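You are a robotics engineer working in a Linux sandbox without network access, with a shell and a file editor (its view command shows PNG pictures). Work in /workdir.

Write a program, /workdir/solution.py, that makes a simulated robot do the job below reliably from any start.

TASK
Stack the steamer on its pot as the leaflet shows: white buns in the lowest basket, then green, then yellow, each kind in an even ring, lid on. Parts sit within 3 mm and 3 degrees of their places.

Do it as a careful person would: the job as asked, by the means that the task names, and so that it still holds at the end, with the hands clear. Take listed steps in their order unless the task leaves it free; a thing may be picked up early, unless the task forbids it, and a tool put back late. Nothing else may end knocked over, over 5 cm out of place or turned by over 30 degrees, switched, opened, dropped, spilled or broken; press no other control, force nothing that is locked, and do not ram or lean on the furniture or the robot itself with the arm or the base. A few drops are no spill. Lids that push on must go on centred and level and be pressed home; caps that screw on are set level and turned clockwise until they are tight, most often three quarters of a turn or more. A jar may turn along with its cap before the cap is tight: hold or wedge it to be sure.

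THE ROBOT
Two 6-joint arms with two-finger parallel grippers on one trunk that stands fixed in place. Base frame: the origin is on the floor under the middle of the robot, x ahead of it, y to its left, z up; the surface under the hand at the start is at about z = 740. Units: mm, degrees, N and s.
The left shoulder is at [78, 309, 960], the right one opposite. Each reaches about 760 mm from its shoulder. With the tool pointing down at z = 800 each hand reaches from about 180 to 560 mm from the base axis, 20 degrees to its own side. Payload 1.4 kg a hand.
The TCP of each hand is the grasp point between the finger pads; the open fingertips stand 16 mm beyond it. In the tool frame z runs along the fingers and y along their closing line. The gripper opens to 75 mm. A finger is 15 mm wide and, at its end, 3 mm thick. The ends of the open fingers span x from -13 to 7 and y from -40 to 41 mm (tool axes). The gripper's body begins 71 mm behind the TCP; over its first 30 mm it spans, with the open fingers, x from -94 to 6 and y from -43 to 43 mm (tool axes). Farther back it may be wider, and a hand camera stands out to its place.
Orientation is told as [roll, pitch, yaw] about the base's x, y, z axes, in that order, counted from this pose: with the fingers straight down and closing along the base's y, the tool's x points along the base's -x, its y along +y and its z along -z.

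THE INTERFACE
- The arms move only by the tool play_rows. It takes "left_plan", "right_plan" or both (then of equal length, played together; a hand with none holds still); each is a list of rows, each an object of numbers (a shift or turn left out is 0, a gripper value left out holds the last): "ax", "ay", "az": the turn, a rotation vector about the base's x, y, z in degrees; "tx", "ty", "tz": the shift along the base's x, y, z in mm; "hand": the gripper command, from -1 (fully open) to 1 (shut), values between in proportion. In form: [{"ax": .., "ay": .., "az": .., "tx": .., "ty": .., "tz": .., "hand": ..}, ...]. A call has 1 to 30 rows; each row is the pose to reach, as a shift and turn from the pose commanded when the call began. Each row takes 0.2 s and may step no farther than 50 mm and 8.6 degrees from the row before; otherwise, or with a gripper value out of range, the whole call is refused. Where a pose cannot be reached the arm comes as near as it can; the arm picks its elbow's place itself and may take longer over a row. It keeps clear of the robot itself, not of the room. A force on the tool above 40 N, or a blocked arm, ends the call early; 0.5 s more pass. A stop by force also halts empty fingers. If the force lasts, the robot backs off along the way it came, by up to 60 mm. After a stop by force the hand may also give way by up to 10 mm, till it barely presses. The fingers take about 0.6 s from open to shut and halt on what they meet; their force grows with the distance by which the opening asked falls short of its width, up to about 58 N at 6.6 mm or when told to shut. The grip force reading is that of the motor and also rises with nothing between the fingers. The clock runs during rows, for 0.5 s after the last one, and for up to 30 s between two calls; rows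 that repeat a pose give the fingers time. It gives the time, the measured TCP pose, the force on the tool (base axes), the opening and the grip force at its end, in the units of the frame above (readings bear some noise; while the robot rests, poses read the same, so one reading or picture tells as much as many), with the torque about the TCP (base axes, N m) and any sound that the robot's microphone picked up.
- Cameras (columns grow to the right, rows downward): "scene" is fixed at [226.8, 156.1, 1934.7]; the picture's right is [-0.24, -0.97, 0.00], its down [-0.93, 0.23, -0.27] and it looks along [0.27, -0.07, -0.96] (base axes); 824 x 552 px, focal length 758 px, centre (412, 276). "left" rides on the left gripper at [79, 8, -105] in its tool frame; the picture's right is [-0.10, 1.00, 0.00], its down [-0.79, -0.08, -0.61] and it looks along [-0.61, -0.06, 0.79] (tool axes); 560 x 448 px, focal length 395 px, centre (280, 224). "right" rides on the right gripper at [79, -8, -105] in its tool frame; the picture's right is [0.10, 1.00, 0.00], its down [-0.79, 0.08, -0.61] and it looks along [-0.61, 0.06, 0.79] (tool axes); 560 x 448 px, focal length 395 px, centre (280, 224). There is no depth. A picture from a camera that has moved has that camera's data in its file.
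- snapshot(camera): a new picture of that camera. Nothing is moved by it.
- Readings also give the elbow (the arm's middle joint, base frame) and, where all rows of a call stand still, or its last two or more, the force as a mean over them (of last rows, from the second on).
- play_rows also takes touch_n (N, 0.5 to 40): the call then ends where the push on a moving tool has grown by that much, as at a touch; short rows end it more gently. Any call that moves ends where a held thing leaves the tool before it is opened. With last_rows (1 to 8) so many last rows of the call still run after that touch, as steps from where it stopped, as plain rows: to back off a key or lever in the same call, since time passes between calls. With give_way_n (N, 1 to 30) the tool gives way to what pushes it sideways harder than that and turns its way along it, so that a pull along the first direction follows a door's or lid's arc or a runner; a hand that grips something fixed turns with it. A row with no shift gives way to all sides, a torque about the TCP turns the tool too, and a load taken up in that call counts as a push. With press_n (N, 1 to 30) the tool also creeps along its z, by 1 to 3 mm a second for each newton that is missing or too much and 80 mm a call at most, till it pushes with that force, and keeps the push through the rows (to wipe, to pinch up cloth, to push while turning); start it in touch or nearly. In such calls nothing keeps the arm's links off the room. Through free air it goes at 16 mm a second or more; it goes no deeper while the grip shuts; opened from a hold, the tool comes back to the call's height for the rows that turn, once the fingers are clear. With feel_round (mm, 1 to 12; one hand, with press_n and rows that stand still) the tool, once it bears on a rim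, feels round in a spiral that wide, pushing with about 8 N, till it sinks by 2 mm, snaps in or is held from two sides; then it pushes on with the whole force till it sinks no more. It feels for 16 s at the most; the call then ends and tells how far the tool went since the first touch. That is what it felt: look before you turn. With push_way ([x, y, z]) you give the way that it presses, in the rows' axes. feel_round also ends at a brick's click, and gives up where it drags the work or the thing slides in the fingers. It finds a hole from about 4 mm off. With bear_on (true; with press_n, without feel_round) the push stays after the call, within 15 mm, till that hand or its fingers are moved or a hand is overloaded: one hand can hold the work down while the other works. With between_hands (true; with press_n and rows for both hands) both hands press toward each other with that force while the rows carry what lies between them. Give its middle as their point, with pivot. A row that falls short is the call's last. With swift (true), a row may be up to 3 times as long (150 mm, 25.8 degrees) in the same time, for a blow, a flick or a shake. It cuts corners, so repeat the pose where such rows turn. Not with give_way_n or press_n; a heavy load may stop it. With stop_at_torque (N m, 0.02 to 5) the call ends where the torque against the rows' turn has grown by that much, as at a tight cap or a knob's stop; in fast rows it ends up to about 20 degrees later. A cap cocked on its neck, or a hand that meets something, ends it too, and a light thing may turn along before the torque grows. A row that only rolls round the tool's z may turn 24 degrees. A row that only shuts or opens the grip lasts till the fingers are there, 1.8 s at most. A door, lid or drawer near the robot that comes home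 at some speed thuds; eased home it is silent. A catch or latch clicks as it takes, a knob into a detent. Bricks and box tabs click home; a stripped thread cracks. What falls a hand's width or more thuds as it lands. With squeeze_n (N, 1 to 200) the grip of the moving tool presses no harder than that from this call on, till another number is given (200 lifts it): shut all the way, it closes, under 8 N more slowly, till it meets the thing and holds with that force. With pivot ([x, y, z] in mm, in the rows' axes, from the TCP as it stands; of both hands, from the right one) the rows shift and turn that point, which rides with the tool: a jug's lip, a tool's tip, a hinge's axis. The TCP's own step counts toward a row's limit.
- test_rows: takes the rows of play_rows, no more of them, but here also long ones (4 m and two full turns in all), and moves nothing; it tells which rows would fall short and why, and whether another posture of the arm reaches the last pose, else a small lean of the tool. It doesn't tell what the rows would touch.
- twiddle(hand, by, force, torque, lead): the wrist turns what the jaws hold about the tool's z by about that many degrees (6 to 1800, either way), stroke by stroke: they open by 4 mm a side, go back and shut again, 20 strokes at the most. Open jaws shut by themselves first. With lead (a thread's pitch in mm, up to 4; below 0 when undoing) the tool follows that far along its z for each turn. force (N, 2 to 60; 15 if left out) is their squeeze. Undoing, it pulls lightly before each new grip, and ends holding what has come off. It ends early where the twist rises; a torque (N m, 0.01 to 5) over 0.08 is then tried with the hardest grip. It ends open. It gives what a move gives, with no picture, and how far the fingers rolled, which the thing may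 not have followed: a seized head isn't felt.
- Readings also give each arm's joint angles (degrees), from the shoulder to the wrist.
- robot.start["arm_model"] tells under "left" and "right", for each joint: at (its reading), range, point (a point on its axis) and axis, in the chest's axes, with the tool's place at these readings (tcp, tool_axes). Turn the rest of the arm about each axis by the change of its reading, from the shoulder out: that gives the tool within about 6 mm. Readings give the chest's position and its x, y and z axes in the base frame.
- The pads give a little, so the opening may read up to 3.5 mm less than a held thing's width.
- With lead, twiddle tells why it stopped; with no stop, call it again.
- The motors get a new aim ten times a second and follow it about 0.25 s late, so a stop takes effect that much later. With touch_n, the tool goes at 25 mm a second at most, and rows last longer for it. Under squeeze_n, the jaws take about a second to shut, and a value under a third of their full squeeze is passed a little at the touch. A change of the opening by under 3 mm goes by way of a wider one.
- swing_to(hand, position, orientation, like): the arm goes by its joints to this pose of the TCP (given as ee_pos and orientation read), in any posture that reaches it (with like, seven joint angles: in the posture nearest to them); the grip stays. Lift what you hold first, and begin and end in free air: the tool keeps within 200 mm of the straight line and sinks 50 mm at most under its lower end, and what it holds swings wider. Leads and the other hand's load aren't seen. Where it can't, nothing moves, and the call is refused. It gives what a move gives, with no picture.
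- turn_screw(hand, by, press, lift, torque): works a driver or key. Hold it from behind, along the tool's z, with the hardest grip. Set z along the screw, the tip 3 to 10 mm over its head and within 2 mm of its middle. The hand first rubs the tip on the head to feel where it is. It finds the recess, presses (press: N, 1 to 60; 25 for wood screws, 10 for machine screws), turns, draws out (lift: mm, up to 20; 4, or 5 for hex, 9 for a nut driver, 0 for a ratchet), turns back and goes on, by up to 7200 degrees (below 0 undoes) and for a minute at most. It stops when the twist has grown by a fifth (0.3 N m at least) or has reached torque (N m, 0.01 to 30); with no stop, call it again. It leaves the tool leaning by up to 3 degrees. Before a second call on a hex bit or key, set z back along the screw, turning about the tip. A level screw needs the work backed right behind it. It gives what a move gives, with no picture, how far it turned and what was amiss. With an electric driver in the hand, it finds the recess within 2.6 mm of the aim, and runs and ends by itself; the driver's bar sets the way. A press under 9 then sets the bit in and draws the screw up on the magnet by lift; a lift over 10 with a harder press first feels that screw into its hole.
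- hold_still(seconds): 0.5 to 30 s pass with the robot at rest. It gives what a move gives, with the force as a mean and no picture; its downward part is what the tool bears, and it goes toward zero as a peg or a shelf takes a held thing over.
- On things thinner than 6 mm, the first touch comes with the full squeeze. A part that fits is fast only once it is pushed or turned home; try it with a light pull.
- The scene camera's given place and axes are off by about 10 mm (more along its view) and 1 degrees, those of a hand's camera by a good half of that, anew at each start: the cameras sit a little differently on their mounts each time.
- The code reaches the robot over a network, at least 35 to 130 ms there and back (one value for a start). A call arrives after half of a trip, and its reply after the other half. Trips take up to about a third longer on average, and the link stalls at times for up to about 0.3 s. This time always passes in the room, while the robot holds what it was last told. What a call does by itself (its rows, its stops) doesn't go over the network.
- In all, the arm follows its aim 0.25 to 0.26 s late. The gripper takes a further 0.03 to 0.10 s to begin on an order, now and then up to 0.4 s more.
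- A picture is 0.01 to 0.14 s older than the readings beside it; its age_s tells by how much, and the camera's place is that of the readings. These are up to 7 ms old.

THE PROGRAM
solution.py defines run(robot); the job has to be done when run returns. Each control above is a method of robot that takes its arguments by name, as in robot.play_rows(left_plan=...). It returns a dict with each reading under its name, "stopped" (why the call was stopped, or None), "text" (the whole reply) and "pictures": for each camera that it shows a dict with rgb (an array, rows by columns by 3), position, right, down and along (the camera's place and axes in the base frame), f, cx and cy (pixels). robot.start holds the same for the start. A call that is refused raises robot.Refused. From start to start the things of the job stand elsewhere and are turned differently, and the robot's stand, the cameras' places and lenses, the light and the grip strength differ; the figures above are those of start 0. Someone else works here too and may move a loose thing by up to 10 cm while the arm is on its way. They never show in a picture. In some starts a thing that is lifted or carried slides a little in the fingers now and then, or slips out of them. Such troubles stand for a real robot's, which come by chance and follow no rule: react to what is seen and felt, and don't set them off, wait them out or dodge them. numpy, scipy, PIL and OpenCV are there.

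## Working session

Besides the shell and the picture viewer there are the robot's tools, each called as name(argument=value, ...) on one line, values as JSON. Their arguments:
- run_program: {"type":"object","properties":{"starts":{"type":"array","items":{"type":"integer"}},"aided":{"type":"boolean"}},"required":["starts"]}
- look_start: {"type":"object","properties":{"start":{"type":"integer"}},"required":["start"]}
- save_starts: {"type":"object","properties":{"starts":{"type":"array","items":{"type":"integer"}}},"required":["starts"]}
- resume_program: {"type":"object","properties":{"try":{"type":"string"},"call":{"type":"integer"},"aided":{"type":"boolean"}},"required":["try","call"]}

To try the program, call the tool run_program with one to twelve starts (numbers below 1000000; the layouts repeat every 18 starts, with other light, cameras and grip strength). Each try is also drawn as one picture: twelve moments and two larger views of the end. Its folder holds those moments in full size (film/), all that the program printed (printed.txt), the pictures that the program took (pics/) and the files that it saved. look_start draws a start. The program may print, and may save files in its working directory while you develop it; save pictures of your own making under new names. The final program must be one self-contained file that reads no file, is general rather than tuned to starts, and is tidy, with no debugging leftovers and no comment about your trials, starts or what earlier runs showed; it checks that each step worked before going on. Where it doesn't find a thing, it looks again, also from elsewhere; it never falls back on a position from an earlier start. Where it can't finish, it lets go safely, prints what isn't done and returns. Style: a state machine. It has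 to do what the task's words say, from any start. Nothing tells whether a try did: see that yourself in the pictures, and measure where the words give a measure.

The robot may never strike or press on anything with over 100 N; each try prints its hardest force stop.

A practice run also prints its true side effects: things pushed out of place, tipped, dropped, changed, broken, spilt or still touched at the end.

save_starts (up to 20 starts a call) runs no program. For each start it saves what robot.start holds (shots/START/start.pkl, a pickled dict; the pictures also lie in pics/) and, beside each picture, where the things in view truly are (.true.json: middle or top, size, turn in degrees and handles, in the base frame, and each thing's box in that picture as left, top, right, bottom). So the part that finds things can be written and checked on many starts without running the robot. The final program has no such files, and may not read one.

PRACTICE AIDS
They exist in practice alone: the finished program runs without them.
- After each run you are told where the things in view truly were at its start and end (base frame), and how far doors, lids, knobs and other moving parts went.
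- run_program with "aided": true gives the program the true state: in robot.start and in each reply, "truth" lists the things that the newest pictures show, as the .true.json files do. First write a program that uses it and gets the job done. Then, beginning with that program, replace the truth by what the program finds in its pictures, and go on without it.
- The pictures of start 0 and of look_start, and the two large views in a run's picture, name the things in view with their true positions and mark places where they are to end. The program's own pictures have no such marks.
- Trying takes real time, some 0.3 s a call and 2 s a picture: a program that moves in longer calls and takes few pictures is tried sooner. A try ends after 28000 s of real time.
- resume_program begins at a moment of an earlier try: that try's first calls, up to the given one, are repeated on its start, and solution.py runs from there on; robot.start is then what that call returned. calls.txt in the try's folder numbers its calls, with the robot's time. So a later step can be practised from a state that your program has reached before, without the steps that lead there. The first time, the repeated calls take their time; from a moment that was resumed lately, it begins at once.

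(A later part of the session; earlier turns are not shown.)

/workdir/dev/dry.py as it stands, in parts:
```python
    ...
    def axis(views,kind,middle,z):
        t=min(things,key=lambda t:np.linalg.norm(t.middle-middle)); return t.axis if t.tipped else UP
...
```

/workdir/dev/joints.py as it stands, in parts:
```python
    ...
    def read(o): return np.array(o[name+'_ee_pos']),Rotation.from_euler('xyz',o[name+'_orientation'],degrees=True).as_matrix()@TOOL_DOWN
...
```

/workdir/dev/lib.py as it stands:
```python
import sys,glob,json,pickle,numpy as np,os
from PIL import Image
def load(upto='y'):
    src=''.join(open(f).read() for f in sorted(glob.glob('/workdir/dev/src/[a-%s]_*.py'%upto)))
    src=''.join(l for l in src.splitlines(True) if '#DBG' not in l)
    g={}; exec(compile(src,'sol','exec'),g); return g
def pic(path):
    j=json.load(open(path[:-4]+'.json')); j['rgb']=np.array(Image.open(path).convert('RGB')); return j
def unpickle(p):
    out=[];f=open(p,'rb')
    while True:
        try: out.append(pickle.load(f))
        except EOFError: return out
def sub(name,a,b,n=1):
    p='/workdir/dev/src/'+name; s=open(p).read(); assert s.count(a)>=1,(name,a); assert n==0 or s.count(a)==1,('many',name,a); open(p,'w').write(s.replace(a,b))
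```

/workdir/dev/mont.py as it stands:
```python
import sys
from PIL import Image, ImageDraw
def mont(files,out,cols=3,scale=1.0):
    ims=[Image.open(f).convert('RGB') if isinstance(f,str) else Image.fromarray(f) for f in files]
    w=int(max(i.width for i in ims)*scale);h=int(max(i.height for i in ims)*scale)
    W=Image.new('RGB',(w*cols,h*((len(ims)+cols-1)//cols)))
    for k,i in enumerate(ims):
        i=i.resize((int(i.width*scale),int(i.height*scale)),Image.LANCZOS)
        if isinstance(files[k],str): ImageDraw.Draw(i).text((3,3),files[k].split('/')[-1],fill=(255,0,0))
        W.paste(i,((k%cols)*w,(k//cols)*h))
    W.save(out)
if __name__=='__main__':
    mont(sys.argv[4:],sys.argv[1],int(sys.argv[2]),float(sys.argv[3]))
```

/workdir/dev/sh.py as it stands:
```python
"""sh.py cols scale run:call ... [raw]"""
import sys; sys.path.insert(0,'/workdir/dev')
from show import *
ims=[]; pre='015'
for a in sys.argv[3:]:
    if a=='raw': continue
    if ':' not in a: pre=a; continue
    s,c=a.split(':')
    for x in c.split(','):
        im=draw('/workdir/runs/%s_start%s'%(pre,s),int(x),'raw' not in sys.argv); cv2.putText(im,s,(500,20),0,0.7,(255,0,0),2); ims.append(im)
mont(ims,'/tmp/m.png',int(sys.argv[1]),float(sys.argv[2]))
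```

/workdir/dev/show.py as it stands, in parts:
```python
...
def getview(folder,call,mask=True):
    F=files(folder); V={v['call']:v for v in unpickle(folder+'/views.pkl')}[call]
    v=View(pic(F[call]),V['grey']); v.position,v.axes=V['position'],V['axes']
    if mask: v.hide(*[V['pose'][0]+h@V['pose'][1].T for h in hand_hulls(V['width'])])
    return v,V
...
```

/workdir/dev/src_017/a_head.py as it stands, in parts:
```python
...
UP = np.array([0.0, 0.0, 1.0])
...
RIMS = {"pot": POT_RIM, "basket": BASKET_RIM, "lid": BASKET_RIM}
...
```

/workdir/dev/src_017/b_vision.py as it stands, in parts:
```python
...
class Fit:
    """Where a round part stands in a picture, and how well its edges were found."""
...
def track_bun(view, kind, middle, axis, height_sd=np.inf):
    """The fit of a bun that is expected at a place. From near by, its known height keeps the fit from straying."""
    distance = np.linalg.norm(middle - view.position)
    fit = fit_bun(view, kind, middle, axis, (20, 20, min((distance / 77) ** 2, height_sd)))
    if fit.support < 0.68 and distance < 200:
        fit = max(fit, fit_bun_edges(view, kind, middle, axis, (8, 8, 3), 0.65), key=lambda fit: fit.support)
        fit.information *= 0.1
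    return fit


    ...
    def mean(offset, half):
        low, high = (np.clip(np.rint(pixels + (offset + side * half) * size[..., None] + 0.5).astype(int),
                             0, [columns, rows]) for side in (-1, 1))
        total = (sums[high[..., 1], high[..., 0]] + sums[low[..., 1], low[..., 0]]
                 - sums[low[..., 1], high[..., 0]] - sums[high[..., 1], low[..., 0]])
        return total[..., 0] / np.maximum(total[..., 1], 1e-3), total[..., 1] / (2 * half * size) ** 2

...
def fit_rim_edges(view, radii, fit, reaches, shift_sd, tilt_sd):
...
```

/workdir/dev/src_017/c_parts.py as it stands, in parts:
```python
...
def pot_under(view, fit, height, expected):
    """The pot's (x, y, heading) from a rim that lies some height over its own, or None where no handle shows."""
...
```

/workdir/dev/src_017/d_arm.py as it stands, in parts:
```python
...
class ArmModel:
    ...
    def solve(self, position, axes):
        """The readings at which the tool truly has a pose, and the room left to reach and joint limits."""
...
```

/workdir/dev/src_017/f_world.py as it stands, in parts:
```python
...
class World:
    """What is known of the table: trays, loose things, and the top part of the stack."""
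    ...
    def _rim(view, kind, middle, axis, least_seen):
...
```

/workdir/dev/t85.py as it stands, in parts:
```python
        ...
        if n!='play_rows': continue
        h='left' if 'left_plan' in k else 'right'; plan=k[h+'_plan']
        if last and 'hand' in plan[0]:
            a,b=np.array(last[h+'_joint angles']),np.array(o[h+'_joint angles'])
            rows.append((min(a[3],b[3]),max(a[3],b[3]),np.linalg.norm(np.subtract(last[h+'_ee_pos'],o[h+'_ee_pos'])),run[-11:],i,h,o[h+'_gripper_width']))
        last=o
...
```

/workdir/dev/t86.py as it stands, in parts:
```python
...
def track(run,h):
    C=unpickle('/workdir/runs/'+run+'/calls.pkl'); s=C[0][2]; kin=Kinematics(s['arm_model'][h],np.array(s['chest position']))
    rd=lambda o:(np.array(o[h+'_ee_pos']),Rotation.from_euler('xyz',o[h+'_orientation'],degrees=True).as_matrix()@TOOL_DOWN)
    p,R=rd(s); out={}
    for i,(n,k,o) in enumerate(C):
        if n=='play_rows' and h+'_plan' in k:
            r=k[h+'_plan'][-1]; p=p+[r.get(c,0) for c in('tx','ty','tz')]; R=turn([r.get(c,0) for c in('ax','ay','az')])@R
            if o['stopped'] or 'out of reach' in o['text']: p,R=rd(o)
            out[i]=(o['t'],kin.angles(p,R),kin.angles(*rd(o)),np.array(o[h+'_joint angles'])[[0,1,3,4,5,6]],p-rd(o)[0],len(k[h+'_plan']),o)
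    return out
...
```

```bash
cd /workdir; sed -n 92,215p dev/src/b_vision.py; cat dev/show.py | head -40; python3 dev/sh.py 2 1 017 80:699,731 79:893,930 raw
```

```text
STEP = 0.5


def scan_lines(pixels, normals, reach):
    offsets = np.arange(-round(reach / STEP), round(reach / STEP) + 1) * STEP
    return offsets, pixels[:, None] + offsets[None, :, None] * normals[:, None]


def slope(profiles, sigma=1.0):
    """Smoothed derivative of sampled lines, per pixel."""
    x = np.arange(-6, 7) * STEP
    kernel = x * np.exp(-x * x / (2 * sigma * sigma))
    kernel /= (kernel * x).sum()
    return cv2.filter2D(profiles, -1, kernel[None].astype(np.float32), borderType=cv2.BORDER_REPLICATE)


def strongest(offsets, response, reach):
    """Offset and height of the best peak on each line; nearer peaks are preferred."""
    weighted = response * np.exp(-0.5 * (offsets / reach) ** 2) * (abs(offsets) <= reach)
    peak = (response[:, 1:-1] >= response[:, :-2]) & (response[:, 1:-1] >= response[:, 2:])
    index = np.argmax(weighted[:, 1:-1] * peak, axis=1) + 1
    rows = np.arange(len(response))
    before, at, after = (response[rows, index + k] for k in (-1, 0, 1))
    shift = np.clip(0.5 * (before - after) / np.minimum(before - 2 * at + after, -1e-9), -1, 1)
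    found = peak[rows, index - 1] & (abs(offsets[index]) <= reach)
    return offsets[index] + shift * STEP, at * found


def colour_edge(view, pixels, normals, reach, polarity=0):
    """The strongest colour step along each normal; polarity 1 wants it to get brighter."""
    offsets, lines = scan_lines(pixels, normals, reach + 3)
    rgb = view.sample(view.rgb, lines)
    change = slope(rgb, 0.9)
    size = np.linalg.norm(change, axis=2) / (np.linalg.norm(rgb, axis=2).mean(1, keepdims=True) + 40)
    size = size * (np.reshape(polarity, (-1, 1)) * change.sum(2) >= 0)
    found, strength = strongest(offsets, size, reach)
    clear = view.sample(view.free, pixels + found[:, None] * normals) > 0.99
    return found, ramp(strength, 0.004, 0.02) * clear


class Fit:
    """Where a round part stands in a picture, and how well its edges were found."""

    def __init__(self, origin, axis):
        self.origin = np.array(origin, float)
        self.axis = np.array(axis, float)
        self.information = np.zeros((6, 6))
        self.support = self.closeness = self.seen = 0.0


def fit_edges(view, fit, contour, search, reaches, shift_sd, tilt_sd, roughness=0.0):
    """Moves a fit till its contour lies on the edges that search finds near it, which may be rough by some mm."""
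    start, prior = fit.origin.copy(), 1 / np.r_[np.broadcast_to(shift_sd, 3), [np.radians(tilt_sd)] * 3] ** 2
    tilted = np.zeros(3)
    for reach in reaches:
        points, outward = contour(fit)
        pixels = view.project(points)
        local = (points - view.position) @ view.axes
        normals = unit((outward @ view.axes)[:, :2])
        pull = np.c_[normals, -(normals * local[:, :2]).sum(1) / local[:, 2]] * view.f / local[:, 2:]
        pull = pull @ view.axes.T
        jacobian = np.c_[pull, np.cross(points - fit.origin, pull)]
        offsets, quality = search(pixels, normals, reach)
        state = np.r_[fit.origin - start, tilted]
        step = np.zeros(6)
        for scale in np.geomspace(max(reach / 2, 1.0), max(reach / 5, 0.7), 4):
            weight = quality / (1 + ((offsets - jacobian @ step) / scale) ** 2) ** 2
            information = jacobian.T @ (jacobian * weight[:, None]) / (4 * scale ** 2)
            gradient = jacobian.T @ (weight * offsets) / (4 * scale ** 2) - prior * state
            step = np.linalg.solve(information + np.diag(prior), gradient)
        fit.origin = fit.origin + step[:3]
        fit.axis = turn(np.degrees(step[3:])) @ fit.axis
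        tilted += step[3:]
    visible = view.sample(view.free, pixels) > 0.99
    miss = abs(offsets - jacobian @ step) / np.maximum(1.3, roughness * view.f / local[:, 2])
    fit.information, fit.seen = information, visible.mean()
    fit.support = (quality * (miss < 1)).sum() / max(visible.sum(), 1)
    fit.closeness = (quality / (1 + (miss / 0.6) ** 2)).sum() / max(visible.sum(), 1)
    return fit


# ---------------------------------------------------------------- buns

def bun_contour(view, kind, fit, count=56):
    """Points spread evenly over a bun's outline as the camera sees it, with their outward normals."""
    outline = OUTLINES[kind]
    sight = fit.origin - view.position
    distance = np.linalg.norm(sight)
    sight = sight / distance
    across = unit(np.cross(sight, view.axes[:, 1]))
    angles = np.linspace(0, 2 * np.pi, 97)[:, None]
    outward = unit(np.cos(angles) * across + np.sin(angles) * np.cross(sight, across) - sight * 16 / distance)
    up = outward @ fit.axis
    radial = unit(outward - up[:, None] * fit.axis + 1e-9)
    extent = np.outer((outward * radial).sum(1), outline[:, 0]) + np.outer(up, outline[:, 1])
    radius, height = outline[np.argmax(extent, axis=1)].T
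    points = radial * radius[:, None] + np.outer(height - BUN_MIDDLE, fit.axis)
    gone = np.r_[0, np.cumsum(np.linalg.norm(np.diff(np.cross(points, sight), axis=0), axis=1) + 1e-3)]
    marks = np.linspace(0, gone[-1], count, endpoint=False)
    even = np.stack([np.interp(marks, gone, column) for column in np.c_[points, outward].T], 1)
    return fit.origin + even[:, :3], unit(even[:, 3:])


def fit_bun(view, kind, middle, axis=UP, shift_sd=25.0, reaches=None):
    """Fits a bun's outline to where its colour ends."""
    like = view.likeness(kind)

    def search(pixels, normals, reach):
        offsets, lines = scan_lines(pixels, normals, reach + 3)
        found, strength = strongest(offsets, -slope(view.sample(like, lines), 1.4), reach)
        edge = pixels + found[:, None] * normals
        quality = ramp(strength, 0.012, 0.04) * (view.sample(view.free, edge) > 0.99)
        if reach > 3:
            return found, quality
        finer, sharp = colour_edge(view, edge, normals, 1.5)
        return found + finer * (sharp > 0.5), quality

    size = 17 * view.f / np.linalg.norm(middle - view.position)
    reaches = reaches or (max(0.4 * size, 5), max(0.25 * size, 4), max(0.12 * size, 3.5), 3, 3)
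    return fit_edges(view, Fit(middle, axis), lambda fit: bun_contour(view, kind, fit), search,
                     reaches, shift_sd, 0.01, 0.65)

"""python3 dev/show.py run cols scale call call ... : pictures with the believed things drawn"""
import sys; sys.path.insert(0,'/workdir/dev')
from lib import *
from mont import mont
import cv2
G=load(); globals().update({k:v for k,v in G.items() if k[0]!='_'})
def files(folder):
    calls=unpickle(folder+'/calls.pkl')
    fs=sorted((f for f in glob.glob(folder+'/pics/*.png') if not os.path.basename(f).startswith('000')),key=lambda f:int(os.path.basename(f).split('_')[0]))
    return dict(zip([i for i,c in enumerate(calls) if c[0]=='snapshot'],fs))
def getview(folder,call,mask=True):
    F=files(folder); V={v['call']:v for v in unpickle(folder+'/views.pkl')}[call]
    v=View(pic(F[call]),V['grey']); v.position,v.axes=V['position'],V['axes']
    if mask: v.hide(*[V['pose'][0]+h@V['pose'][1].T for h in hand_hulls(V['width'])])
    return v,V
def dots(im,px,col,r=1):
    for p in px:
        if abs(p).max()<5000: cv2.circle(im,(int(p[0]*16),int(p[1]*16)),r*16,col,-1,cv2.LINE_AA,4)
def draw(folder,call,marks=True):
    v,V=getview(folder,call); im=v.rgb.astype(np.uint8).copy()
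    T=list(V['things'])
    if V['hold']: T.append((V['hold']['kind'],V['pose'][0]+V['pose'][1]@V['hold']['middle'],0,V['pose'][1]@V['hold']['axes'][:,2],False))
    for k,m,y,a,st in T if marks else []:
        f=Fit(m,a)
        if (m-v.position)@v.axes[:,2]<20: continue
        if k in OUTLINES: dots(im,v.project(bun_contour(v,k,f,24)[0]),(255,0,0))
        else:
            for r in RIMS.get(k,(70,)):
                P=circle(v,f,r)[0]; dots(im,v.project(P[(P-v.position)@v.axes[:,2]>5]),(0,0,255))
    cv2.putText(im,str(call),(5,20),0,0.7,(255,0,0),2)
    return im
if __name__=='__main__':
    a=[x for x in sys.argv[4:] if x!='raw']
    mont([draw(sys.argv[1],int(c),'raw' not in sys.argv) for c in a],'/tmp/m.png',int(sys.argv[2]),float(sys.argv[3]))
```

View /tmp/m.png

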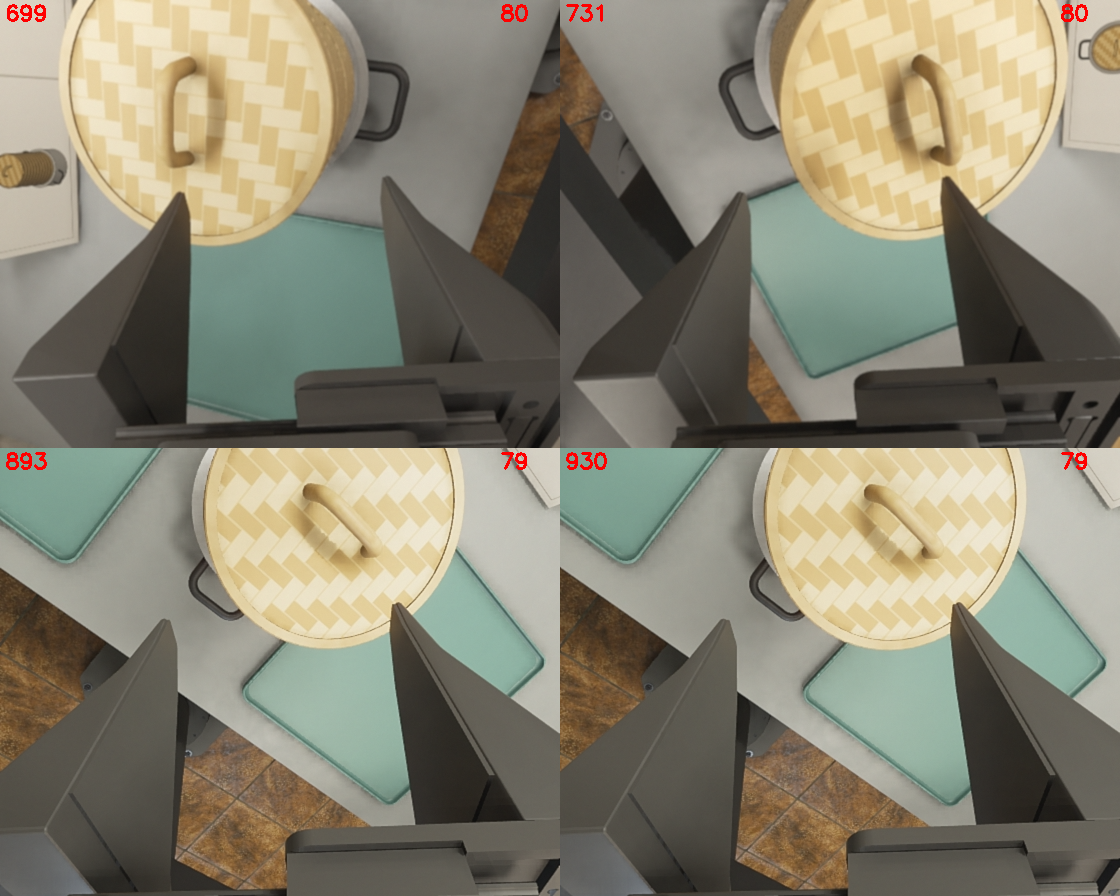

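```bash
cd /workdir; grep -n "^def circle" -A62 dev/src/b_vision.py; cat dev/t80.py | head -40; cat dev/t66.py | head -30
```

```text
367:def circle(view, fit, radius, height=0.0, count=72):
368-    """Points on a circle about a fit's axis, with the normals of its picture."""
369-    first = unit(np.cross(fit.axis, [0.3, 1.0, 0.0]))
370-    angles = np.linspace(0, 2 * np.pi, count, endpoint=False)[:, None]
371-    radial = np.cos(angles) * first + np.sin(angles) * np.cross(fit.axis, first)
372-    points = fit.origin + radius * radial + height * fit.axis
373-    outward = unit(np.cross(np.cross(fit.axis, radial), points - view.position))
374-    return points, outward * np.sign(((points - fit.origin - height * fit.axis) * outward).sum(1, keepdims=True))
375-
376-
377-def fit_rim(view, radii, middle, axis=UP, reach=10.0, shift_sd=20.0, tilt_sd=4.0):
378-    """Fits a flat light ring: roughly by both its edges at once, then by each of them."""
379-    fit = Fit(middle, axis)
380-
381-    def band(pixels, normals, reach):
382-        width = ((view.project(circle(view, fit, radii[1])[0]) - pixels) * normals).sum(1)
383-        offsets, lines = scan_lines(pixels, normals, reach + 3)
384-        beyond = lines + (width[:, None] * normals)[:, None]
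385-        rise = np.tanh(slope(view.sample(view.light, lines), 1.2) / 0.06)
386-        fall = np.tanh(np.linalg.norm(slope(view.sample(view.colours, beyond), 1.2), axis=2) / 0.06)
387-        found, strength = strongest(offsets, (rise + 0.6 * fall) * view.sample(view.free, lines), reach)
388-        return found, ramp(strength, 0.4, 1.1)
389-
390-    fit_edges(view, fit, lambda fit: circle(view, fit, radii[0]), band,
391-              (reach, reach, max(reach / 2, 4), 4), shift_sd, tilt_sd)
392-    return fit_rim_edges(view, radii, fit, (2.5, 2, 2), shift_sd, tilt_sd)
393-
394-
395-def fit_rim_edges(view, radii, fit, reaches, shift_sd, tilt_sd):
396-    def both(fit):
397-        return [np.concatenate(pair) for pair in zip(*(circle(view, fit, radius) for radius in radii))]
398-
399-    def edges(pixels, normals, reach):
400-        return colour_edge(view, pixels, normals, reach, np.arange(len(pixels)) < len(pixels) // 2)
401-
402-    return fit_edges(view, fit, both, edges, reaches, shift_sd, tilt_sd)
403-
404-
405-def rim_spots(view, radii, z, around, span, cell=2.5):
406-    """Yields the places within span of a point where such a ring may lie at height z, best first."""
407-    steps = np.arange(-span - 95, span + 95, cell)
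408-    points = np.stack(np.broadcast_arrays(around[0] + steps[None], around[1] + steps[:, None], z), -1)
409-    pixels = view.project(points)
410-    light = cv2.GaussianBlur(view.sample(view.light, pixels), (0, 0), 0.7)
411-    free = cv2.erode(view.sample(view.free, pixels), np.ones((5, 5)))
412-    slopes = np.stack(np.gradient(light)[::-1])
413-    slopes *= free / (np.hypot(*slopes) + 0.04)
414-    grid = np.stack(np.meshgrid(*[np.arange(-38, 39) * cell] * 2))
415-    radius = np.hypot(*grid) + 1e-6
416-    score = np.zeros_like(light)
417-    for scale in (0.9, 0.95, 1.0, 1.05, 1.1):
418-        ring = sum(sign * np.exp(-0.5 * ((radius - r * scale) / 2.0) ** 2) for sign, r in zip((1, -0.7), radii))
419-        kernel = (grid / radius * ring / abs(ring).sum()).astype(np.float32)
420-        score = np.maximum(score, sum(cv2.filter2D(slopes[k], -1, kernel[k], borderType=cv2.BORDER_CONSTANT)
421-                                      for k in (0, 1)))
422-    score[np.linalg.norm(points[..., :2] - around[:2], axis=-1) > span] = 0
423-    while score.max() > 0.06:
424-        at = np.unravel_index(np.argmax(score), score.shape)
425-        yield points[at]
426-        score[np.linalg.norm(points - points[at], axis=-1) < 14] = 0
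427-
from show import *
np.set_printoptions(precision=1,suppress=True,linewidth=200)
for run in ('016_start54','016_start67','016_start70'):
    folder='/workdir/runs/'+run; F=files(folder); out=[]
    for V in unpickle(folder+'/views.pkl'):
        for t in V['things']:
            if t[0]=='pot' and not V['hold'] and np.linalg.norm(V['position']-t[1])<300:
                v,_=getview(folder,V['call']); f=World._rim(v,'pot',t[1],UP,0.5)
                if f: y=pot_yaw(v,f); out.append(('pot',V['call'],y and round(wrap(y-t[2],180),1)))
            if t[0]=='lid' and t[1][2]>900 and not V['hold']:
                v,_=getview(folder,V['call']); f=World._rim(v,'lid',t[1],UP,0.5)
                if f: out.append(('lid',V['call'],pot_under(v,f,t[1][2]-815,np.r_[0,0,t[2]]),round(t[2],1)))
    print(run,out)
from lib import *
import re
np.set_printoptions(precision=1,suppress=True,linewidth=200)
def nums(s): return np.array([float(x) for x in re.findall(r'-?\d+\.?\d*',s)])
R={'basket':[], 'lid':[]}
for run in sys.argv[1:]:
    F='/workdir/runs/'+run; C=unpickle(F+'/calls.pkl'); L=open(F+'/debug.txt').read().splitlines()
    for i,l in enumerate(L):
        if 'CHOSEN' in l: kind=l.split()[5]
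        if 'above seat' in l:
            c0=int(l[1:].split()[0]); held=nums(l.split('held')[1]); tcp=nums(l.split('above seat')[1])[:3]
            nxt=[x for x in L[i+1:i+25] if re.search('pressed|seated|released|above seat',x)][:3]
            if len(nxt)<3 or 'released' not in nxt[2]: continue
            cp,cs,cr=[int(x[1:].split()[0]) for x in nxt]
            away=(held-tcp)[:2] if kind=='basket' else np.cross(held-[60,300,0],[0,0,1])[:2]; away/=np.linalg.norm(away); M=np.array([away,[-away[1],away[0]]])
            zt=held[2]-(27 if kind=='basket' else 0)
            row=[]
            for c in (c0,c0+1,c0+2,c0+3,cp,cs,cr,cr+2):
                T=[t for t in C[c][2].get('truth') or [] if t['name'] in('bamboo basket','bamboo lid','steamer pot') and np.hypot(*(np.array(t['centre'][:2])-held[:2]))<30]
                T.sort(key=lambda t:-t['centre'][2])
                if len(T)<2 or T[0]['centre'][2]-T[1]['centre'][2]>85: row=None; break
                row.append(np.r_[M@T[0]['centre'][:2],T[0]['centre'][2],T[0].get('tilt',0),M@T[1]['centre'][:2],T[1]['centre'][2]])
            if row is None: continue
            row=np.array(row); row[:,2]-=row[-1,2]; b=row[0,4:6].copy(); row[:,:2]-=b; row[:,4:6]-=b
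            if row[0,6]>800: R[kind].append(row[:,:6])
            if kind=='lid': print(run[-2:],c0,' '.join('(%.0f %.0f z%d t%d|%.0f %.0f)'%tuple(r[:6]) for r in row))
for k,r in R.items():
    r=np.array(r); print(k,len(r))
    for n,a,b in zip('above dip home half pressed seated released left'.split(),r.mean(0),r.std(0)): print('  %-9s'%n,a,b)
```

```bash
cd /workdir/dev; cat t67.py | head -50; python3 t67.py $(cd ../runs; ls -d 017_*) 2>&1 | tail -22 | cut -c1-200; python3 t66.py $(cd ../runs; ls -d 017_*) | tail -20 | cut -c1-150
```

```text
from show import *
import re
np.set_printoptions(precision=2,suppress=True,linewidth=200)
def nums(s): return np.array([float(x) for x in re.findall(r'-?\d+\.?\d*',s)])
rows=[]
for run in sys.argv[1:]:
    F='/workdir/runs/'+run; VV=unpickle(F+'/views.pkl'); L=open(F+'/debug.txt').read().splitlines()
    for i,l in enumerate(L):
        if ' CHOSEN' in l: chosen=l; hold=None
        if re.search('  hold (white|green|yellow)',l): hold=l
        if ' set down ' in l: sd=l
        if ' released ' in l and 'basket' not in chosen and 'lid' not in chosen and 'STATE check_buns' in ''.join(L[i:i+4]):
            call=int(l[1:].split()[0]); kind=chosen.split('CHOSEN')[1].split()[1]
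            src=nums(chosen.split(kind)[1])[:3]; goal=nums(chosen.split('goal')[1])[:3]
            held=nums(sd.split('held')[1]); rel=nums(l.split('held')[1]); tool=nums(re.search(r'\((.*?)\)',sd).group(1))
            err=nums(sd.split('] [')[1])[:3]
            nxt=[V for V in VV if V['call']>call]; prev=[V for V in VV if V['call']<call][-1]
            if len(nxt)<2: continue
            T=[t for t in nxt[1]['things'] if t[0]==kind]
            if not T or not hold: continue
            t=min(T,key=lambda t:np.linalg.norm(t[1]-held)); top=[t for t in nxt[1]['things'] if t[4]][0]
            ck=[x for x in L[i:i+12] if 'CHECK' in x]
            if not ck: continue
            M=np.array([heading(tool[0]),np.cross(UP,heading(tool[0])),UP]); d=M@(t[1]-held); hn=nums(hold.split('hold')[1])
            if np.hypot(*d[:2])>8: print('big',run,call,d); continue
            rows.append(('wgy'.index(kind[0]),np.linalg.norm(src-goal)<8,*tool,*d,*(M@err),*(M@(rel-held)),*(hn[3:6]-hn[:3]),hn[6],int(run[-2:]),call))
R=np.array(rows); np.save('/tmp/R.npy',R)
def st(n,m):
    r=R[m]; e=r[:,5:7]+r[:,8:10]-[0.5,0]
    if len(r): print('%-22s n %3d bun-held'%(n,len(r)),r[:,5:8].mean(0),r[:,5:8].std(0),'settle',r[:,8:11].mean(0),r[:,8:11].std(0),'total',e.mean(0),e.std(0),'>1.8: %.2f'%(np.hypot(*e.T)>1.8).mean())
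b=R[:,0]<2; lean=R[:,3]
st('all',lean<99); st('again',R[:,1]>0)
for lo,hi in((-40,12),(12,32),(32,42),(42,70)):
    st('bun %d..%d'%(lo,hi),b&(lean>=lo)&(lean<hi)); st('yel %d..%d'%(lo,hi),~b&(lean>=lo)&(lean<hi))
for s in np.unique(R[:,-2]): st('start %d'%s,R[:,-2]==s)
all                    n 247 bun-held [ 0.42 -0.1  -0.79] [0.96 0.65 0.49] settle [ 0.06  0.01 -0.16] [0.34 0.32 0.51] total [-0.02 -0.09] [1.   0.72] >1.8: 0.11
again                  n  83 bun-held [ 0.03 -0.34 -0.7 ] [0.75 0.52 0.43] settle [ 0.04 -0.02 -0.25] [0.29 0.36 0.45] total [-0.44 -0.37] [0.75 0.62] >1.8: 0.05
bun -40..12            n  72 bun-held [ 0.29 -0.12 -0.82] [0.73 0.54 0.49] settle [ 0.04  0.05 -0.13] [0.33 0.29 0.51] total [-0.17 -0.07] [0.86 0.57] >1.8: 0.06
yel -40..12            n   2 bun-held [ 1.06  0.25 -0.92] [0.03 0.26 0.4 ] settle [-0.15 -0.27  0.  ] [0.15 0.18 0.4 ] total [ 0.41 -0.01] [0.13 0.44] >1.8: 0.00
bun 12..32             n  12 bun-held [ 0.73 -0.18 -0.77] [0.75 0.7  0.34] settle [ 0.12  0.15 -0.21] [0.32 0.34 0.36] total [ 0.36 -0.03] [0.69 0.94] >1.8: 0.08
yel 12..32             n  27 bun-held [ 0.33 -0.09 -1.02] [0.83 0.71 0.5 ] settle [ 0.07 -0.1   0.07] [0.28 0.29 0.53] total [-0.1  -0.19] [0.92 0.74] >1.8: 0.07
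bun 32..42             n  64 bun-held [ 0.76 -0.12 -0.73] [0.85 0.8  0.39] settle [ 0.06  0.01 -0.2 ] [0.35 0.34 0.41] total [ 0.32 -0.11] [0.91 0.85] >1.8: 0.17
yel 32..42             n   5 bun-held [ 0.13 -0.11 -1.08] [0.66 0.53 0.42] settle [0.05 0.09 0.14] [0.31 0.3  0.44] total [-0.32 -0.02] [0.44 0.33] >1.8: 0.00
bun 42..70             n  37 bun-held [ 0.44 -0.08 -0.61] [1.16 0.45 0.41] settle [ 0.   -0.   -0.34] [0.32 0.35 0.42] total [-0.06 -0.08] [1.13 0.63] >1.8: 0.16
yel 42..70             n  28 bun-held [-0.06 -0.01 -0.79] [1.32 0.71 0.68] settle [ 0.19 -0.02 -0.14] [0.37 0.33 0.69] total [-0.38 -0.03] [1.34 0.75] >1.8: 0.07
start 72               n  23 bun-held [ 0.3  -0.42 -1.05] [1.44 0.86 0.62] settle [ 0.07 -0.07  0.1 ] [0.35 0.33 0.63] total [-0.13 -0.49] [1.52 0.91] >1.8: 0.22
start 74               n  20 bun-held [ 0.41  0.04 -0.58] [0.89 0.56 0.36] settle [ 0.04 -0.01 -0.37] [0.25 0.32 0.38] total [-0.05  0.03] [0.84 0.69] >1.8: 0.15
start 75               n  34 bun-held [ 0.56 -0.28 -0.61] [1.05 0.7  0.39] settle [ 0.03  0.05 -0.32] [0.32 0.33 0.41] total [ 0.09 -0.22] [1.08 0.67] >1.8: 0.12
start 76               n  16 bun-held [ 0.49  0.01 -0.77] [0.6  0.53 0.48] settle [ 0.22 -0.11 -0.18] [0.2  0.27 0.52] total [ 0.21 -0.11] [0.7  0.57] >1.8: 0.00
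start 79               n  23 bun-held [ 0.49 -0.13 -0.74] [0.84 0.72 0.41] settle [-0.04 -0.08 -0.2 ] [0.39 0.29 0.43] total [-0.06 -0.22] [1.03 0.81] >1.8: 0.17
start 80               n  19 bun-held [ 0.51  0.02 -0.77] [0.88 0.57 0.33] settle [ 0.08 -0.04 -0.15] [0.44 0.35 0.33] total [ 0.09 -0.02] [0.87 0.64] >1.8: 0.11
start 81               n  19 bun-held [ 0.42  0.08 -1.16] [0.76 0.66 0.54] settle [0.03 0.09 0.23] [0.41 0.34 0.56] total [-0.05  0.17] [0.82 0.6 ] >1.8: 0.05
start 82               n  19 bun-held [ 0.3  -0.25 -0.77] [0.81 0.62 0.45] settle [ 0.02  0.09 -0.18] [0.29 0.26 0.45] total [-0.18 -0.16] [0.78 0.74] >1.8: 0.00
start 86               n  16 bun-held [-0.03  0.08 -0.84] [0.73 0.36 0.73] settle [ 0.12 -0.03 -0.09] [0.35 0.29 0.77] total [-0.4   0.06] [0.85 0.42] >1.8: 0.06
start 88               n  19 bun-held [ 0.57 -0.04 -0.71] [1.14 0.62 0.38] settle [ 0.06  0.05 -0.25] [0.3  0.34 0.39] total [0.14 0.01] [1.12 0.75] >1.8: 0.26
start 89               n  18 bun-held [ 0.64  0.1  -0.67] [0.79 0.47 0.37] settle [ 0.12  0.1  -0.28] [0.24 0.35 0.38] total [0.26 0.2 ] [0.84 0.57] >1.8: 0.00
start 92               n  21 bun-held [ 0.26 -0.1  -0.87] [0.84 0.56 0.4 ] settle [ 0.09  0.06 -0.08] [0.31 0.3  0.41] total [-0.15 -0.04] [0.85 0.69] >1.8: 0.05
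92 765 (1 0 z0 t0|0 0) (1 0 z0 t0|0 0) (1 0 z0 t0|0 0) (1 0 z0 t0|0 0) (1 0 z0 t0|0 0) (1 0 z0 t0|0 0) (1 0 z0 t0|0 0) (1 0 z0 t0|0 0)
92 801 (1 0 z0 t0|0 0) (1 0 z0 t0|0 0) (1 0 z0 t0|0 0) (1 0 z0 t0|0 0) (1 1 z0 t0|0 0) (0 -1 z0 t0|0 0) (0 -1 z0 t0|0 0) (0 -1 z0 t0|0 0)
basket 28
  above     [-1.5  0.9 15.8  5.9  0.   0. ] [1.  1.1 1.2 0.3 0.  0. ]
  dip       [-1.4  0.8  8.1  6.   0.  -0. ] [0.9 1.4 1.3 0.2 0.2 0. ]
  home      [ 0.4  0.8  7.2  5.9  0.  -0. ] [1.1 1.2 0.8 0.3 0.2 0. ]
  half      [2.3 0.5 3.4 2.9 0.3 0.3] [0.6 0.9 0.5 0.4 0.5 0.5]
  pressed   [1.  0.5 0.6 0.6 0.4 0.3] [0.7 0.8 0.5 0.5 0.6 0.5]
  seated    [0.  0.5 1.3 0.3 0.4 0.4] [0.8 0.9 1.  0.5 0.5 0.5]
  released  [0.2 0.5 0.  0.  0.4 0.4] [0.8 0.9 0.  0.  0.5 0.5]
  left      [0.2 0.5 0.  0.  0.4 0.4] [0.8 0.9 0.  0.  0.5 0.5]
lid 31
  above     [ 0.  -0.1  0.   0.   0.   0. ] [0.7 0.7 0.  0.  0.  0. ]
  dip       [ 0.  -0.1  0.   0.   0.   0. ] [0.7 0.7 0.  0.  0.  0. ]
  home      [ 0.  -0.1  0.   0.   0.   0. ] [0.7 0.7 0.  0.  0.  0. ]
  half      [ 0.1 -0.   0.   0.   0.   0. ] [0.7 0.8 0.  0.  0.  0. ]
  pressed   [0.1 0.1 0.  0.  0.  0. ] [0.7 0.8 0.  0.  0.  0. ]
  seated    [0.1 0.  0.  0.  0.  0. ] [0.7 0.7 0.  0.  0.  0. ]
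  released  [0.1 0.  0.  0.  0.  0. ] [0.7 0.7 0.  0.  0.  0. ]
  left      [0.1 0.  0.  0.  0.  0. ] [0.7 0.7 0.  0.  0.  0. ]
```

```bash
cd /workdir; grep -hE "CHECK (white|green|yellow|basket)|  pot basket" runs/017_start75/debug.txt | sed -E 's/^\[([0-9]+) [0-9]+ [0-9]+\] */\1 /; s/, -?[0-9.]+\]/]/g; s/expected/e/; s/,//g' | grep -v "found None" | cut -c1-120 | head -70
```

```text
60 pot basket 0 e [-0.6  0.6  0.3] found [-0.1  1.3  0.3] yaw -0.4
60 CHECK basket 1 [ 0.6 -0.6 -0.9] pot [-0.2  1.1  0.7] True [0. 0. 1.]
97 CHECK white [[-0.4 0.4]]
97 pot basket 1 e [-0.2  1.1  0.3] found [0.1 1.5 0.4] yaw -0.4
120 CHECK white [[-0.3 0.7] [0.9 0.1]]
139 CHECK white [[0.4 -0.3] [-0.4 0.6] [-0.4 -0.6]]
139 pot basket 1 e [-0.1  1.3  0.3] found [0.  1.5 0.4] yaw -0.5
183 CHECK white [[-0.4 0.4] [0.4 -0.4] [-0.3 -0.7] [-1.5 -0.1]]
183 pot basket 1 e [-0.   1.4  0.4] found [0.3 3.9 1.8] yaw -0.4
211 CHECK white [[-0.2 0.8] [-0.1 0.3] [0.6 -0.3] [-1.6 -0.0]]
232 CHECK white [[-0.3 0.0] [-0.6 0.7] [0.3 -0.6] [-0.8 -1.6]]
232 pot basket 1 e [0.1 2.4 1. ] found [0.2 3.9 1.9] yaw -0.4
259 CHECK white [[0.3 -0.7] [-1.0 0.1] [-1.2 1.4] [-0.9 -1.5]]
259 pot basket 1 e [0.1 3.  1.3] found [-0.   1.6  0.5] yaw -0.4
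285 CHECK white [[0.3 -0.6] [-1.2 -0.0] [-1.2 1.5] [-0.5 -0.6]]
285 pot basket 1 e [0.1 2.4 1. ] found [0.3 3.9 1.8] yaw -0.4
313 CHECK white [[0.1 -0.6] [-0.6 -0.8] [-0.1 0.4] [-2.0 0.0]]
313 pot basket 1 e [0.2 3.  1.3] found [0.  1.1 0.2] yaw -0.4
338 CHECK white [[-0.6 0.0] [-0.3 1.0] [0.3 -0.4] [-0.2 1.4]]
338 pot basket 1 e [0.1 2.3 0.8] found [-0.1  1.4  0.4] yaw -0.5
357 CHECK white [[-0.1 -0.3] [0.7 -0.1] [-0.1 0.7] [-0.4 0.4]]
410 CHECK white [[-0.6 0.1] [0.5 0.1] [0.0 1.0] [-0.1 -0.1] [0.1 1.2]]
436 CHECK white [[-0.7 0.2] [0.1 1.0] [-0.1 -0.3] [-1.0 -1.7] [1.2 0.4]]
463 CHECK white [[0.0 1.0] [-0.6 0.2] [0.1 1.1] [0.0 -0.2] [0.8 -0.1]]
490 CHECK white [[0.0 0.9] [-0.7 0.1] [-0.1 -0.3] [0.5 -0.4] [1.4 -0.2]]
521 pot basket 1 e [-0.1  0.6  0.9] found [-0.4  0.4  0.7] yaw 0.3
521 CHECK basket 1 [ 0.1  0.6 -0.2] pot [-0.3  0.4  0.4] True [0. 0. 1.]
541 CHECK green [[0.1 -1.1]]
580 CHECK green [[0.0 -0.8] [1.7 0.3]]
619 CHECK green [[0.2 -0.8] [1.9 0.4] [-0.9 -2.5]]
619 pot basket 2 e [-0.3  0.4  0.7] found [-0.3  0.1  0.7] yaw 0.3
641 CHECK green [[-0.9 -2.4] [0.3 -0.7] [0.9 -0.6]]
667 CHECK green [[0.2 -0.9] [0.2 0.7] [0.8 -0.5]]
667 pot basket 2 e [-0.3  0.3  0.8] found [ 0.1 -0.1  0.7] yaw 0.4
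712 CHECK green [[0.2 -0.7] [-0.0 -0.8] [0.0 -0.1] [0.7 -1.8]]
732 CHECK green [[0.1 -0.2] [0.2 -0.8] [0.1 -0.9] [-1.4 0.9]]
774 CHECK green [[0.2 0.0] [0.0 -0.8] [1.0 -0.3] [-1.3 1.6] [0.7 -0.5]]
774 pot basket 2 e [-0.2  0.1  1. ] found [ 0.2 -0.1  0.9] yaw 0.6
798 CHECK green [[0.5 -0.6] [0.3 -0.8] [0.0 -0.7] [0.1 0.1] [-0.9 -0.3]]
827 pot basket 2 e [ 0.6 -2.   0.9] found [ 0.7 -0.8  0.8] yaw 1.1
827 CHECK basket 1 [-0.6  2.  -0.8] pot [ 0.7 -1.1 -0.3] True [0. 0. 1.]
860 CHECK yellow [[1.8 1.4]]
860 pot basket 3 e [ 0.7 -1.1  0.8] found [ 1.3 -0.7  0.7] yaw 1.1
887 CHECK yellow [[-0.1 -0.7]]
887 pot basket 3 e [ 0.9 -0.9  0.8] found [ 1.1 -1.1  0.7] yaw 1.1
917 CHECK yellow [[-0.1 -0.7] [2.1 0.8]]
917 pot basket 3 e [ 1.  -1.   0.8] found [ 0.9 -1.   0.7] yaw 1.1
937 CHECK yellow [[-0.1 -0.6] [-2.2 -2.6]]
937 pot basket 3 e [ 1.  -1.   0.8] found [ 0.9 -1.   0.8] yaw 1.1
959 CHECK yellow [[-0.1 -0.7] [0.4 1.6]]
959 pot basket 3 e [ 0.9 -1.   0.8] found [ 0.9 -0.8  0.7] yaw 1.1
1005 CHECK yellow [[0.5 1.8] [0.0 -0.9] [-0.2 -1.6]]
1029 CHECK yellow [[0.5 1.8] [0.1 -0.8] [0.5 1.1]]
1048 CHECK yellow [[-0.2 -0.8] [0.4 1.3] [0.8 0.6]]
1048 pot basket 3 e [ 0.9 -0.9  0.8] found [ 1.  -1.1  0.9] yaw 1.1
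1106 CHECK yellow [[-0.3 -0.7] [0.7 0.3] [0.4 1.4] [2.7 0.6]]
1106 pot basket 3 e [ 1.  -1.   0.9] found [ 0.8 -1.2  0.8] yaw 1.2
1129 CHECK yellow [[0.6 0.3] [-0.2 -0.7] [0.5 1.4] [-0.6 -0.6]]
1129 pot basket 3 e [ 0.9 -1.1  0.9] found [ 1.  -0.9  0.9] yaw 1.2
```

```bash
cd /workdir/dev; cat > t88.py <<'EOF'
from show import *
import re
np.set_printoptions(precision=1,suppress=True,linewidth=200)
END={72:(0,0),74:(-1,0),75:(0,0),76:(-1,0),79:(0,-3),80:(0,0),81:(-1,0),82:(0,-1),86:(0,-2),89:(-1,2),92:(-2,0)}
for s,e in END.items():
    folder='/workdir/runs/017_start%d'%s; L=open(folder+'/debug.txt').read().splitlines()
    rel=[int(l[1:].split()[0]) for l in L if ' released ' in l][-1]; out='%d true pot-lid %s '%(s,-np.array(e))
    for V in [V for V in unpickle(folder+'/views.pkl') if V['call']>rel]:
        t=[t for t in V['things'] if t[0]=='lid'][0]; top=[t for t in V['things'] if t[4]][0]
        v,_=getview(folder,V['call']); f=World._rim(v,'lid',t[1],UP,0.5)
        if not f: continue
        a=pot_under(v,f,t[1][2]-815,np.r_[0,0,top[2]]); tilt=np.degrees(f.axis[:2])
        g=fit_rim_edges(v,RIMS['lid'],Fit(f.origin,UP),(3,2.5,2,2),20,0.01); b=pot_under(v,g,t[1][2]-815,np.r_[0,0,top[2]])
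        out+='\n    tilt %s own %s level %s chain %s'%(tilt,a if a is None else a[:2],b if b is None else b[:2],(top[1]-g.origin)[:2])
    print(out)
EOF
python3 t88.py
```

```text
72 true pot-lid [0 0] 
    tilt [ 0.1 -0.1] own [ 0.6 -0. ] level [0.3 0.3] chain [-2.3 -0. ]
74 true pot-lid [1 0] 
    tilt [ 0.2 -0.2] own [ 1.5 -0.3] level [0.7 0. ] chain [-0.4 -0.5]
75 true pot-lid [0 0] 
    tilt [ 0.3 -2. ] own None level [-0.3  0. ] chain [-0.1  1.7]
    tilt [ 0.7 -2.3] own None level [0.2 0.1] chain [-0.5 -0.2]
    tilt [ 0.7 -1.5] own [ 2.6 -3.7] level [ 0.2 -0.1] chain [-0.4  0.7]
76 true pot-lid [1 0] 
    tilt [ 0.1 -0.4] own None level None chain [0.1 0.7]
    tilt [-0.1 -0.4] own [ 0.2 -1.1] level [0.5 0.1] chain [-0.3  1.2]
79 true pot-lid [0 3] 
    tilt [ 0.6 -0.6] own None level None chain [ 0.2 -1.1]
    tilt [ 1.8 -1.3] own None level [0.6 1.8] chain [0.1 0.9]
    tilt [ 1.7 -1.3] own None level [0.6 2.4] chain [ 0.1 -0.1]
80 true pot-lid [0 0] 
    tilt [ 0.5 -1.3] own [ 2.  -2.6] level [-0.4  0.3] chain [-0.1  1.7]
81 true pot-lid [1 0] 
    tilt [-0.6 -0.9] own [-1.3 -1.8] level [0.3 0.6] chain [1.4 2.5]
82 true pot-lid [0 1] 
    tilt [-0.1 -1.2] own [-1.1 -1.9] level [-0.7  0.6] chain [-0.  1.]
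86 true pot-lid [0 2] 
    tilt [ 0.2 -2. ] own [ 0.9 -3.3] level [0.1 2.2] chain [0.5 2.5]
    tilt [ 0.1 -1.9] own [ 0.6 -2.7] level [-0.  2.] chain [-0.5  0.5]
89 true pot-lid [ 1 -2] 
    tilt [ 1.  -0.5] own [ 3.2 -2.7] level [-0.4 -1.4] chain [0.5 1.1]
    tilt [ 1.6 -0.8] own None level [ 0.6 -1.7] chain [0.3 0.1]
    tilt [ 1.  -1.4] own None level [ 0.3 -1.3] chain [-0.3  0.5]
92 true pot-lid [2 0] 
    tilt [ 1.2 -0.8] own None level [ 0.8 -0.4] chain [ 1.  -0.5]
    tilt [ 1.5 -1.1] own None level [ 1.1 -0.5] chain [ 0.9 -3. ]
    tilt [ 1.4 -0.6] own None level [ 1.  -0.2] chain [ 0.8 -0. ]
```

```bash
cd /workdir/dev; cat > t89.py <<'EOF'
from show import *
import re
np.set_printoptions(precision=2,suppress=True,linewidth=200)
for s in (75,79,86,92):
    folder='/workdir/runs/017_start%d'%s; L=open(folder+'/debug.txt').read().splitlines()
    rel=[int(l[1:].split()[0]) for l in L if ' released ' in l][-1]
    for V in [V for V in unpickle(folder+'/views.pkl') if V['call']>rel][:2]:
        t=[t for t in V['things'] if t[0]=='lid'][0]
        v,_=getview(folder,V['call']); f=World._rim(v,'lid',t[1],UP,0.5)
        g=fit_rim_edges(v,RIMS['lid'],Fit(f.origin,UP),(3,2.5,2,2),20,0.01)
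        C=np.linalg.inv(f.information+np.diag([1e-3]*3+[1]*3)); sd=np.sqrt(np.diag(C)); sd[3:]=np.degrees(sd[3:])
        d=np.r_[f.origin-g.origin,np.cross(UP,f.axis)]; cond=d[:3]-C[:3,3:5]@np.linalg.solve(C[3:5,3:5],d[3:5])
        print(s,'sd',sd[:5],'d',d[:3],np.degrees(d[3:5]),'cond',cond,'sup %.2f %.2f'%(f.support,g.support),'z %.1f'%g.origin[2])
E=[]
for folder in sorted(glob.glob('/workdir/runs/017_*')):
    L=open(folder+'/debug.txt').read().splitlines(); VV={V['call']:V for V in unpickle(folder+'/views.pkl')}; C=unpickle(folder+'/calls.pkl')
    pot=[t for t in C[0][2]['truth'] if t['name']=='steamer pot'][0]
    for c in [int(l[1:].split()[0]) for l in L if 'CHECK basket' in l]:
        V=VV[c]; top=[t for t in V['things'] if t[4]][0]; t=[t for t in V['things'] if t[0]=='basket' and t[1][2]>top[1][2]+30][0]
        T=[x for x in V['truth'] if x['name']=='bamboo basket' and abs(x['centre'][2]+27-t[1][2])<8]
        if not T: continue
        v,_=getview(folder,c); f=World._rim(v,'basket',t[1],UP,0.5); g=fit_rim_edges(v,RIMS['basket'],Fit(f.origin,UP),(3,2.5,2,2),20,0.01)
        a,b=(pot_under(v,x,t[1][2]-815,np.r_[0,0,top[2]]) for x in (f,g)); tr=np.subtract(pot['centre'][:2],T[0]['centre'][:2])
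        if a is not None and b is not None: E.append(np.r_[t[1][2],a[:2]-tr,b[:2]-tr,a[:2]-b[:2],np.degrees(f.axis[:2])])
E=np.array(E)
for z in (862,909,956):
    e=E[abs(E[:,0]-z)<9,1:]; print(z,len(e),'mean',e.mean(0),'sd',e.std(0))
EOF
python3 t89.py
```

```text
75 sd [0.28 0.34 1.69 1.5  1.97] d [ 0.15 -0.21  1.83] [1.95 0.25] cond [-0.   -0.06 -0.05] sup 0.83 0.89 z 969.9
75 sd [0.28 0.35 2.18 2.12 2.11] d [ 0.25 -0.21  2.25] [2.33 0.67] cond [ 0.1  -0.09 -0.17] sup 0.79 0.86 z 970.2
79 sd [0.51 0.51 0.97 0.88 1.22] d [0.26 0.25 0.79] [0.61 0.62] cond [-0.04 -0.   -0.03] sup 0.74 0.77 z 972.9
79 sd [0.49 0.49 1.77 1.96 1.91] d [0.15 0.15 2.37] [1.3  1.77] cond [-0.39 -0.32  0.01] sup 0.81 0.88 z 973.0
86 sd [0.26 0.43 2.   1.7  2.02] d [-0.05  0.04  2.16] [2.03 0.17] cond [-0.16  0.17  0.17] sup 0.87 0.88 z 971.5
86 sd [0.25 0.33 2.01 2.01 2.03] d [ 0.08 -0.12  1.8 ] [1.89 0.15] cond [0.03 0.03 0.02] sup 0.82 0.84 z 971.2
92 sd [0.37 0.46 1.37 1.48 1.41] d [0.12 0.15 1.51] [0.85 1.15] cond [-0.22 -0.19 -0.02] sup 0.76 0.80 z 972.2
92 sd [0.37 0.47 1.57 1.8  1.56] d [ 0.28 -0.04  1.53] [1.07 1.53] cond [-0.07 -0.35 -0.38] sup 0.90 0.84 z 972.6
862 12 mean [-0.43 -0.1  -0.49 -0.12  0.06  0.01  0.04  0.  ] sd [0.21 0.33 0.27 0.28 0.21 0.14 0.15 0.16]
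909 13 mean [-0.47 -0.35 -0.41 -0.16 -0.06 -0.18 -0.02 -0.13] sd [0.28 0.36 0.28 0.39 0.2  0.21 0.09 0.15]
956 15 mean [-0.59 -0.38 -0.55 -0.18 -0.04 -0.19 -0.01 -0.08] sd [0.34 0.56 0.34 0.63 0.36 0.28 0.12 0.13]
```

```bash
cd /workdir/dev; cat > t90.py <<'EOF'
"""motion after a reply, by elbow reading"""
from lib import *
np.set_printoptions(precision=2,suppress=True,linewidth=200)
rows=[]
for run in sorted(glob.glob('/workdir/runs/017_start*')):
    C=unpickle(run+'/calls.pkl'); last=None; prev=None
    for i,(n,k,o) in enumerate(C):
        if n!='play_rows': continue
        h='left' if 'left_plan' in k else 'right'; plan=k[h+'_plan']
        if last and 'hand' in plan[0] and prev[0]==h and 'hand' not in prev[1][0]:
            free=plan[0]['hand']<0.9 and last[h+'_gripper_width']>38
            rows.append((last[h+'_joint angles'][3]-13.7,*np.subtract(o[h+'_ee_pos'],last[h+'_ee_pos']),0 if free else 1 if plan[0]['hand']>0.9 else 2,len(prev[1])))
        last=o; prev=(h,plan)
R=np.array(rows)
for kind in (0,1,2):
  for lo,hi in((0,15),(15,25),(25,35),(35,50),(50,70),(70,180)):
    r=R[(R[:,0]>=lo)&(R[:,0]<hi)&(R[:,4]==kind)]
    if len(r): print(('free','shut','release')[kind],lo,hi,len(r),'mean',r[:,1:4].mean(0),'sd',r[:,1:4].std(0),'90%%: %.1f'%np.percentile(np.linalg.norm(r[:,1:4],axis=1),90))
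EOF
python3 t90.py
```

```text
free 0 15 2 mean [-1.75  0.1  -6.5 ] sd [1.75 0.1  5.3 ] 90%: 11.2
free 15 25 21 mean [-0.06 -0.06  0.08] sd [0.46 0.37 1.92] 90%: 3.4
free 25 35 36 mean [0.16 0.31 0.44] sd [1.06 0.77 2.59] 90%: 3.5
free 35 50 150 mean [-0.04 -0.01  1.02] sd [0.51 0.58 1.57] 90%: 3.3
free 50 70 314 mean [-0.11 -0.02  0.63] sd [0.57 0.54 1.07] 90%: 2.4
free 70 180 182 mean [-0.04 -0.02  0.26] sd [0.45 0.43 0.76] 90%: 1.8
shut 0 15 5 mean [ 1.2  -0.38  1.5 ] sd [1.4  0.96 4.2 ] 90%: 7.4
shut 15 25 12 mean [-0.32  0.03 -1.5 ] sd [0.69 0.59 2.23] 90%: 3.0
shut 25 35 16 mean [ 0.18  0.17 -0.86] sd [0.72 0.7  1.28] 90%: 2.7
shut 35 50 52 mean [-0.17  0.14 -0.96] sd [0.86 0.71 1.6 ] 90%: 3.4
shut 50 70 94 mean [-0.08  0.1  -0.69] sd [0.65 0.65 1.14] 90%: 2.4
shut 70 180 188 mean [-0.15  0.19 -0.63] sd [0.75 0.72 0.87] 90%: 2.2
release 0 15 1 mean [-0.2 -0.1  1.8] sd [0. 0. 0.] 90%: 1.8
release 35 50 31 mean [ 0.14 -0.01 -0.14] sd [0.74 0.57 1.63] 90%: 3.5
release 50 70 190 mean [0.09 0.04 0.07] sd [0.58 0.51 0.99] 90%: 2.0
release 70 180 216 mean [0.09 0.01 0.02] sd [0.56 0.48 0.67] 90%: 1.7
```

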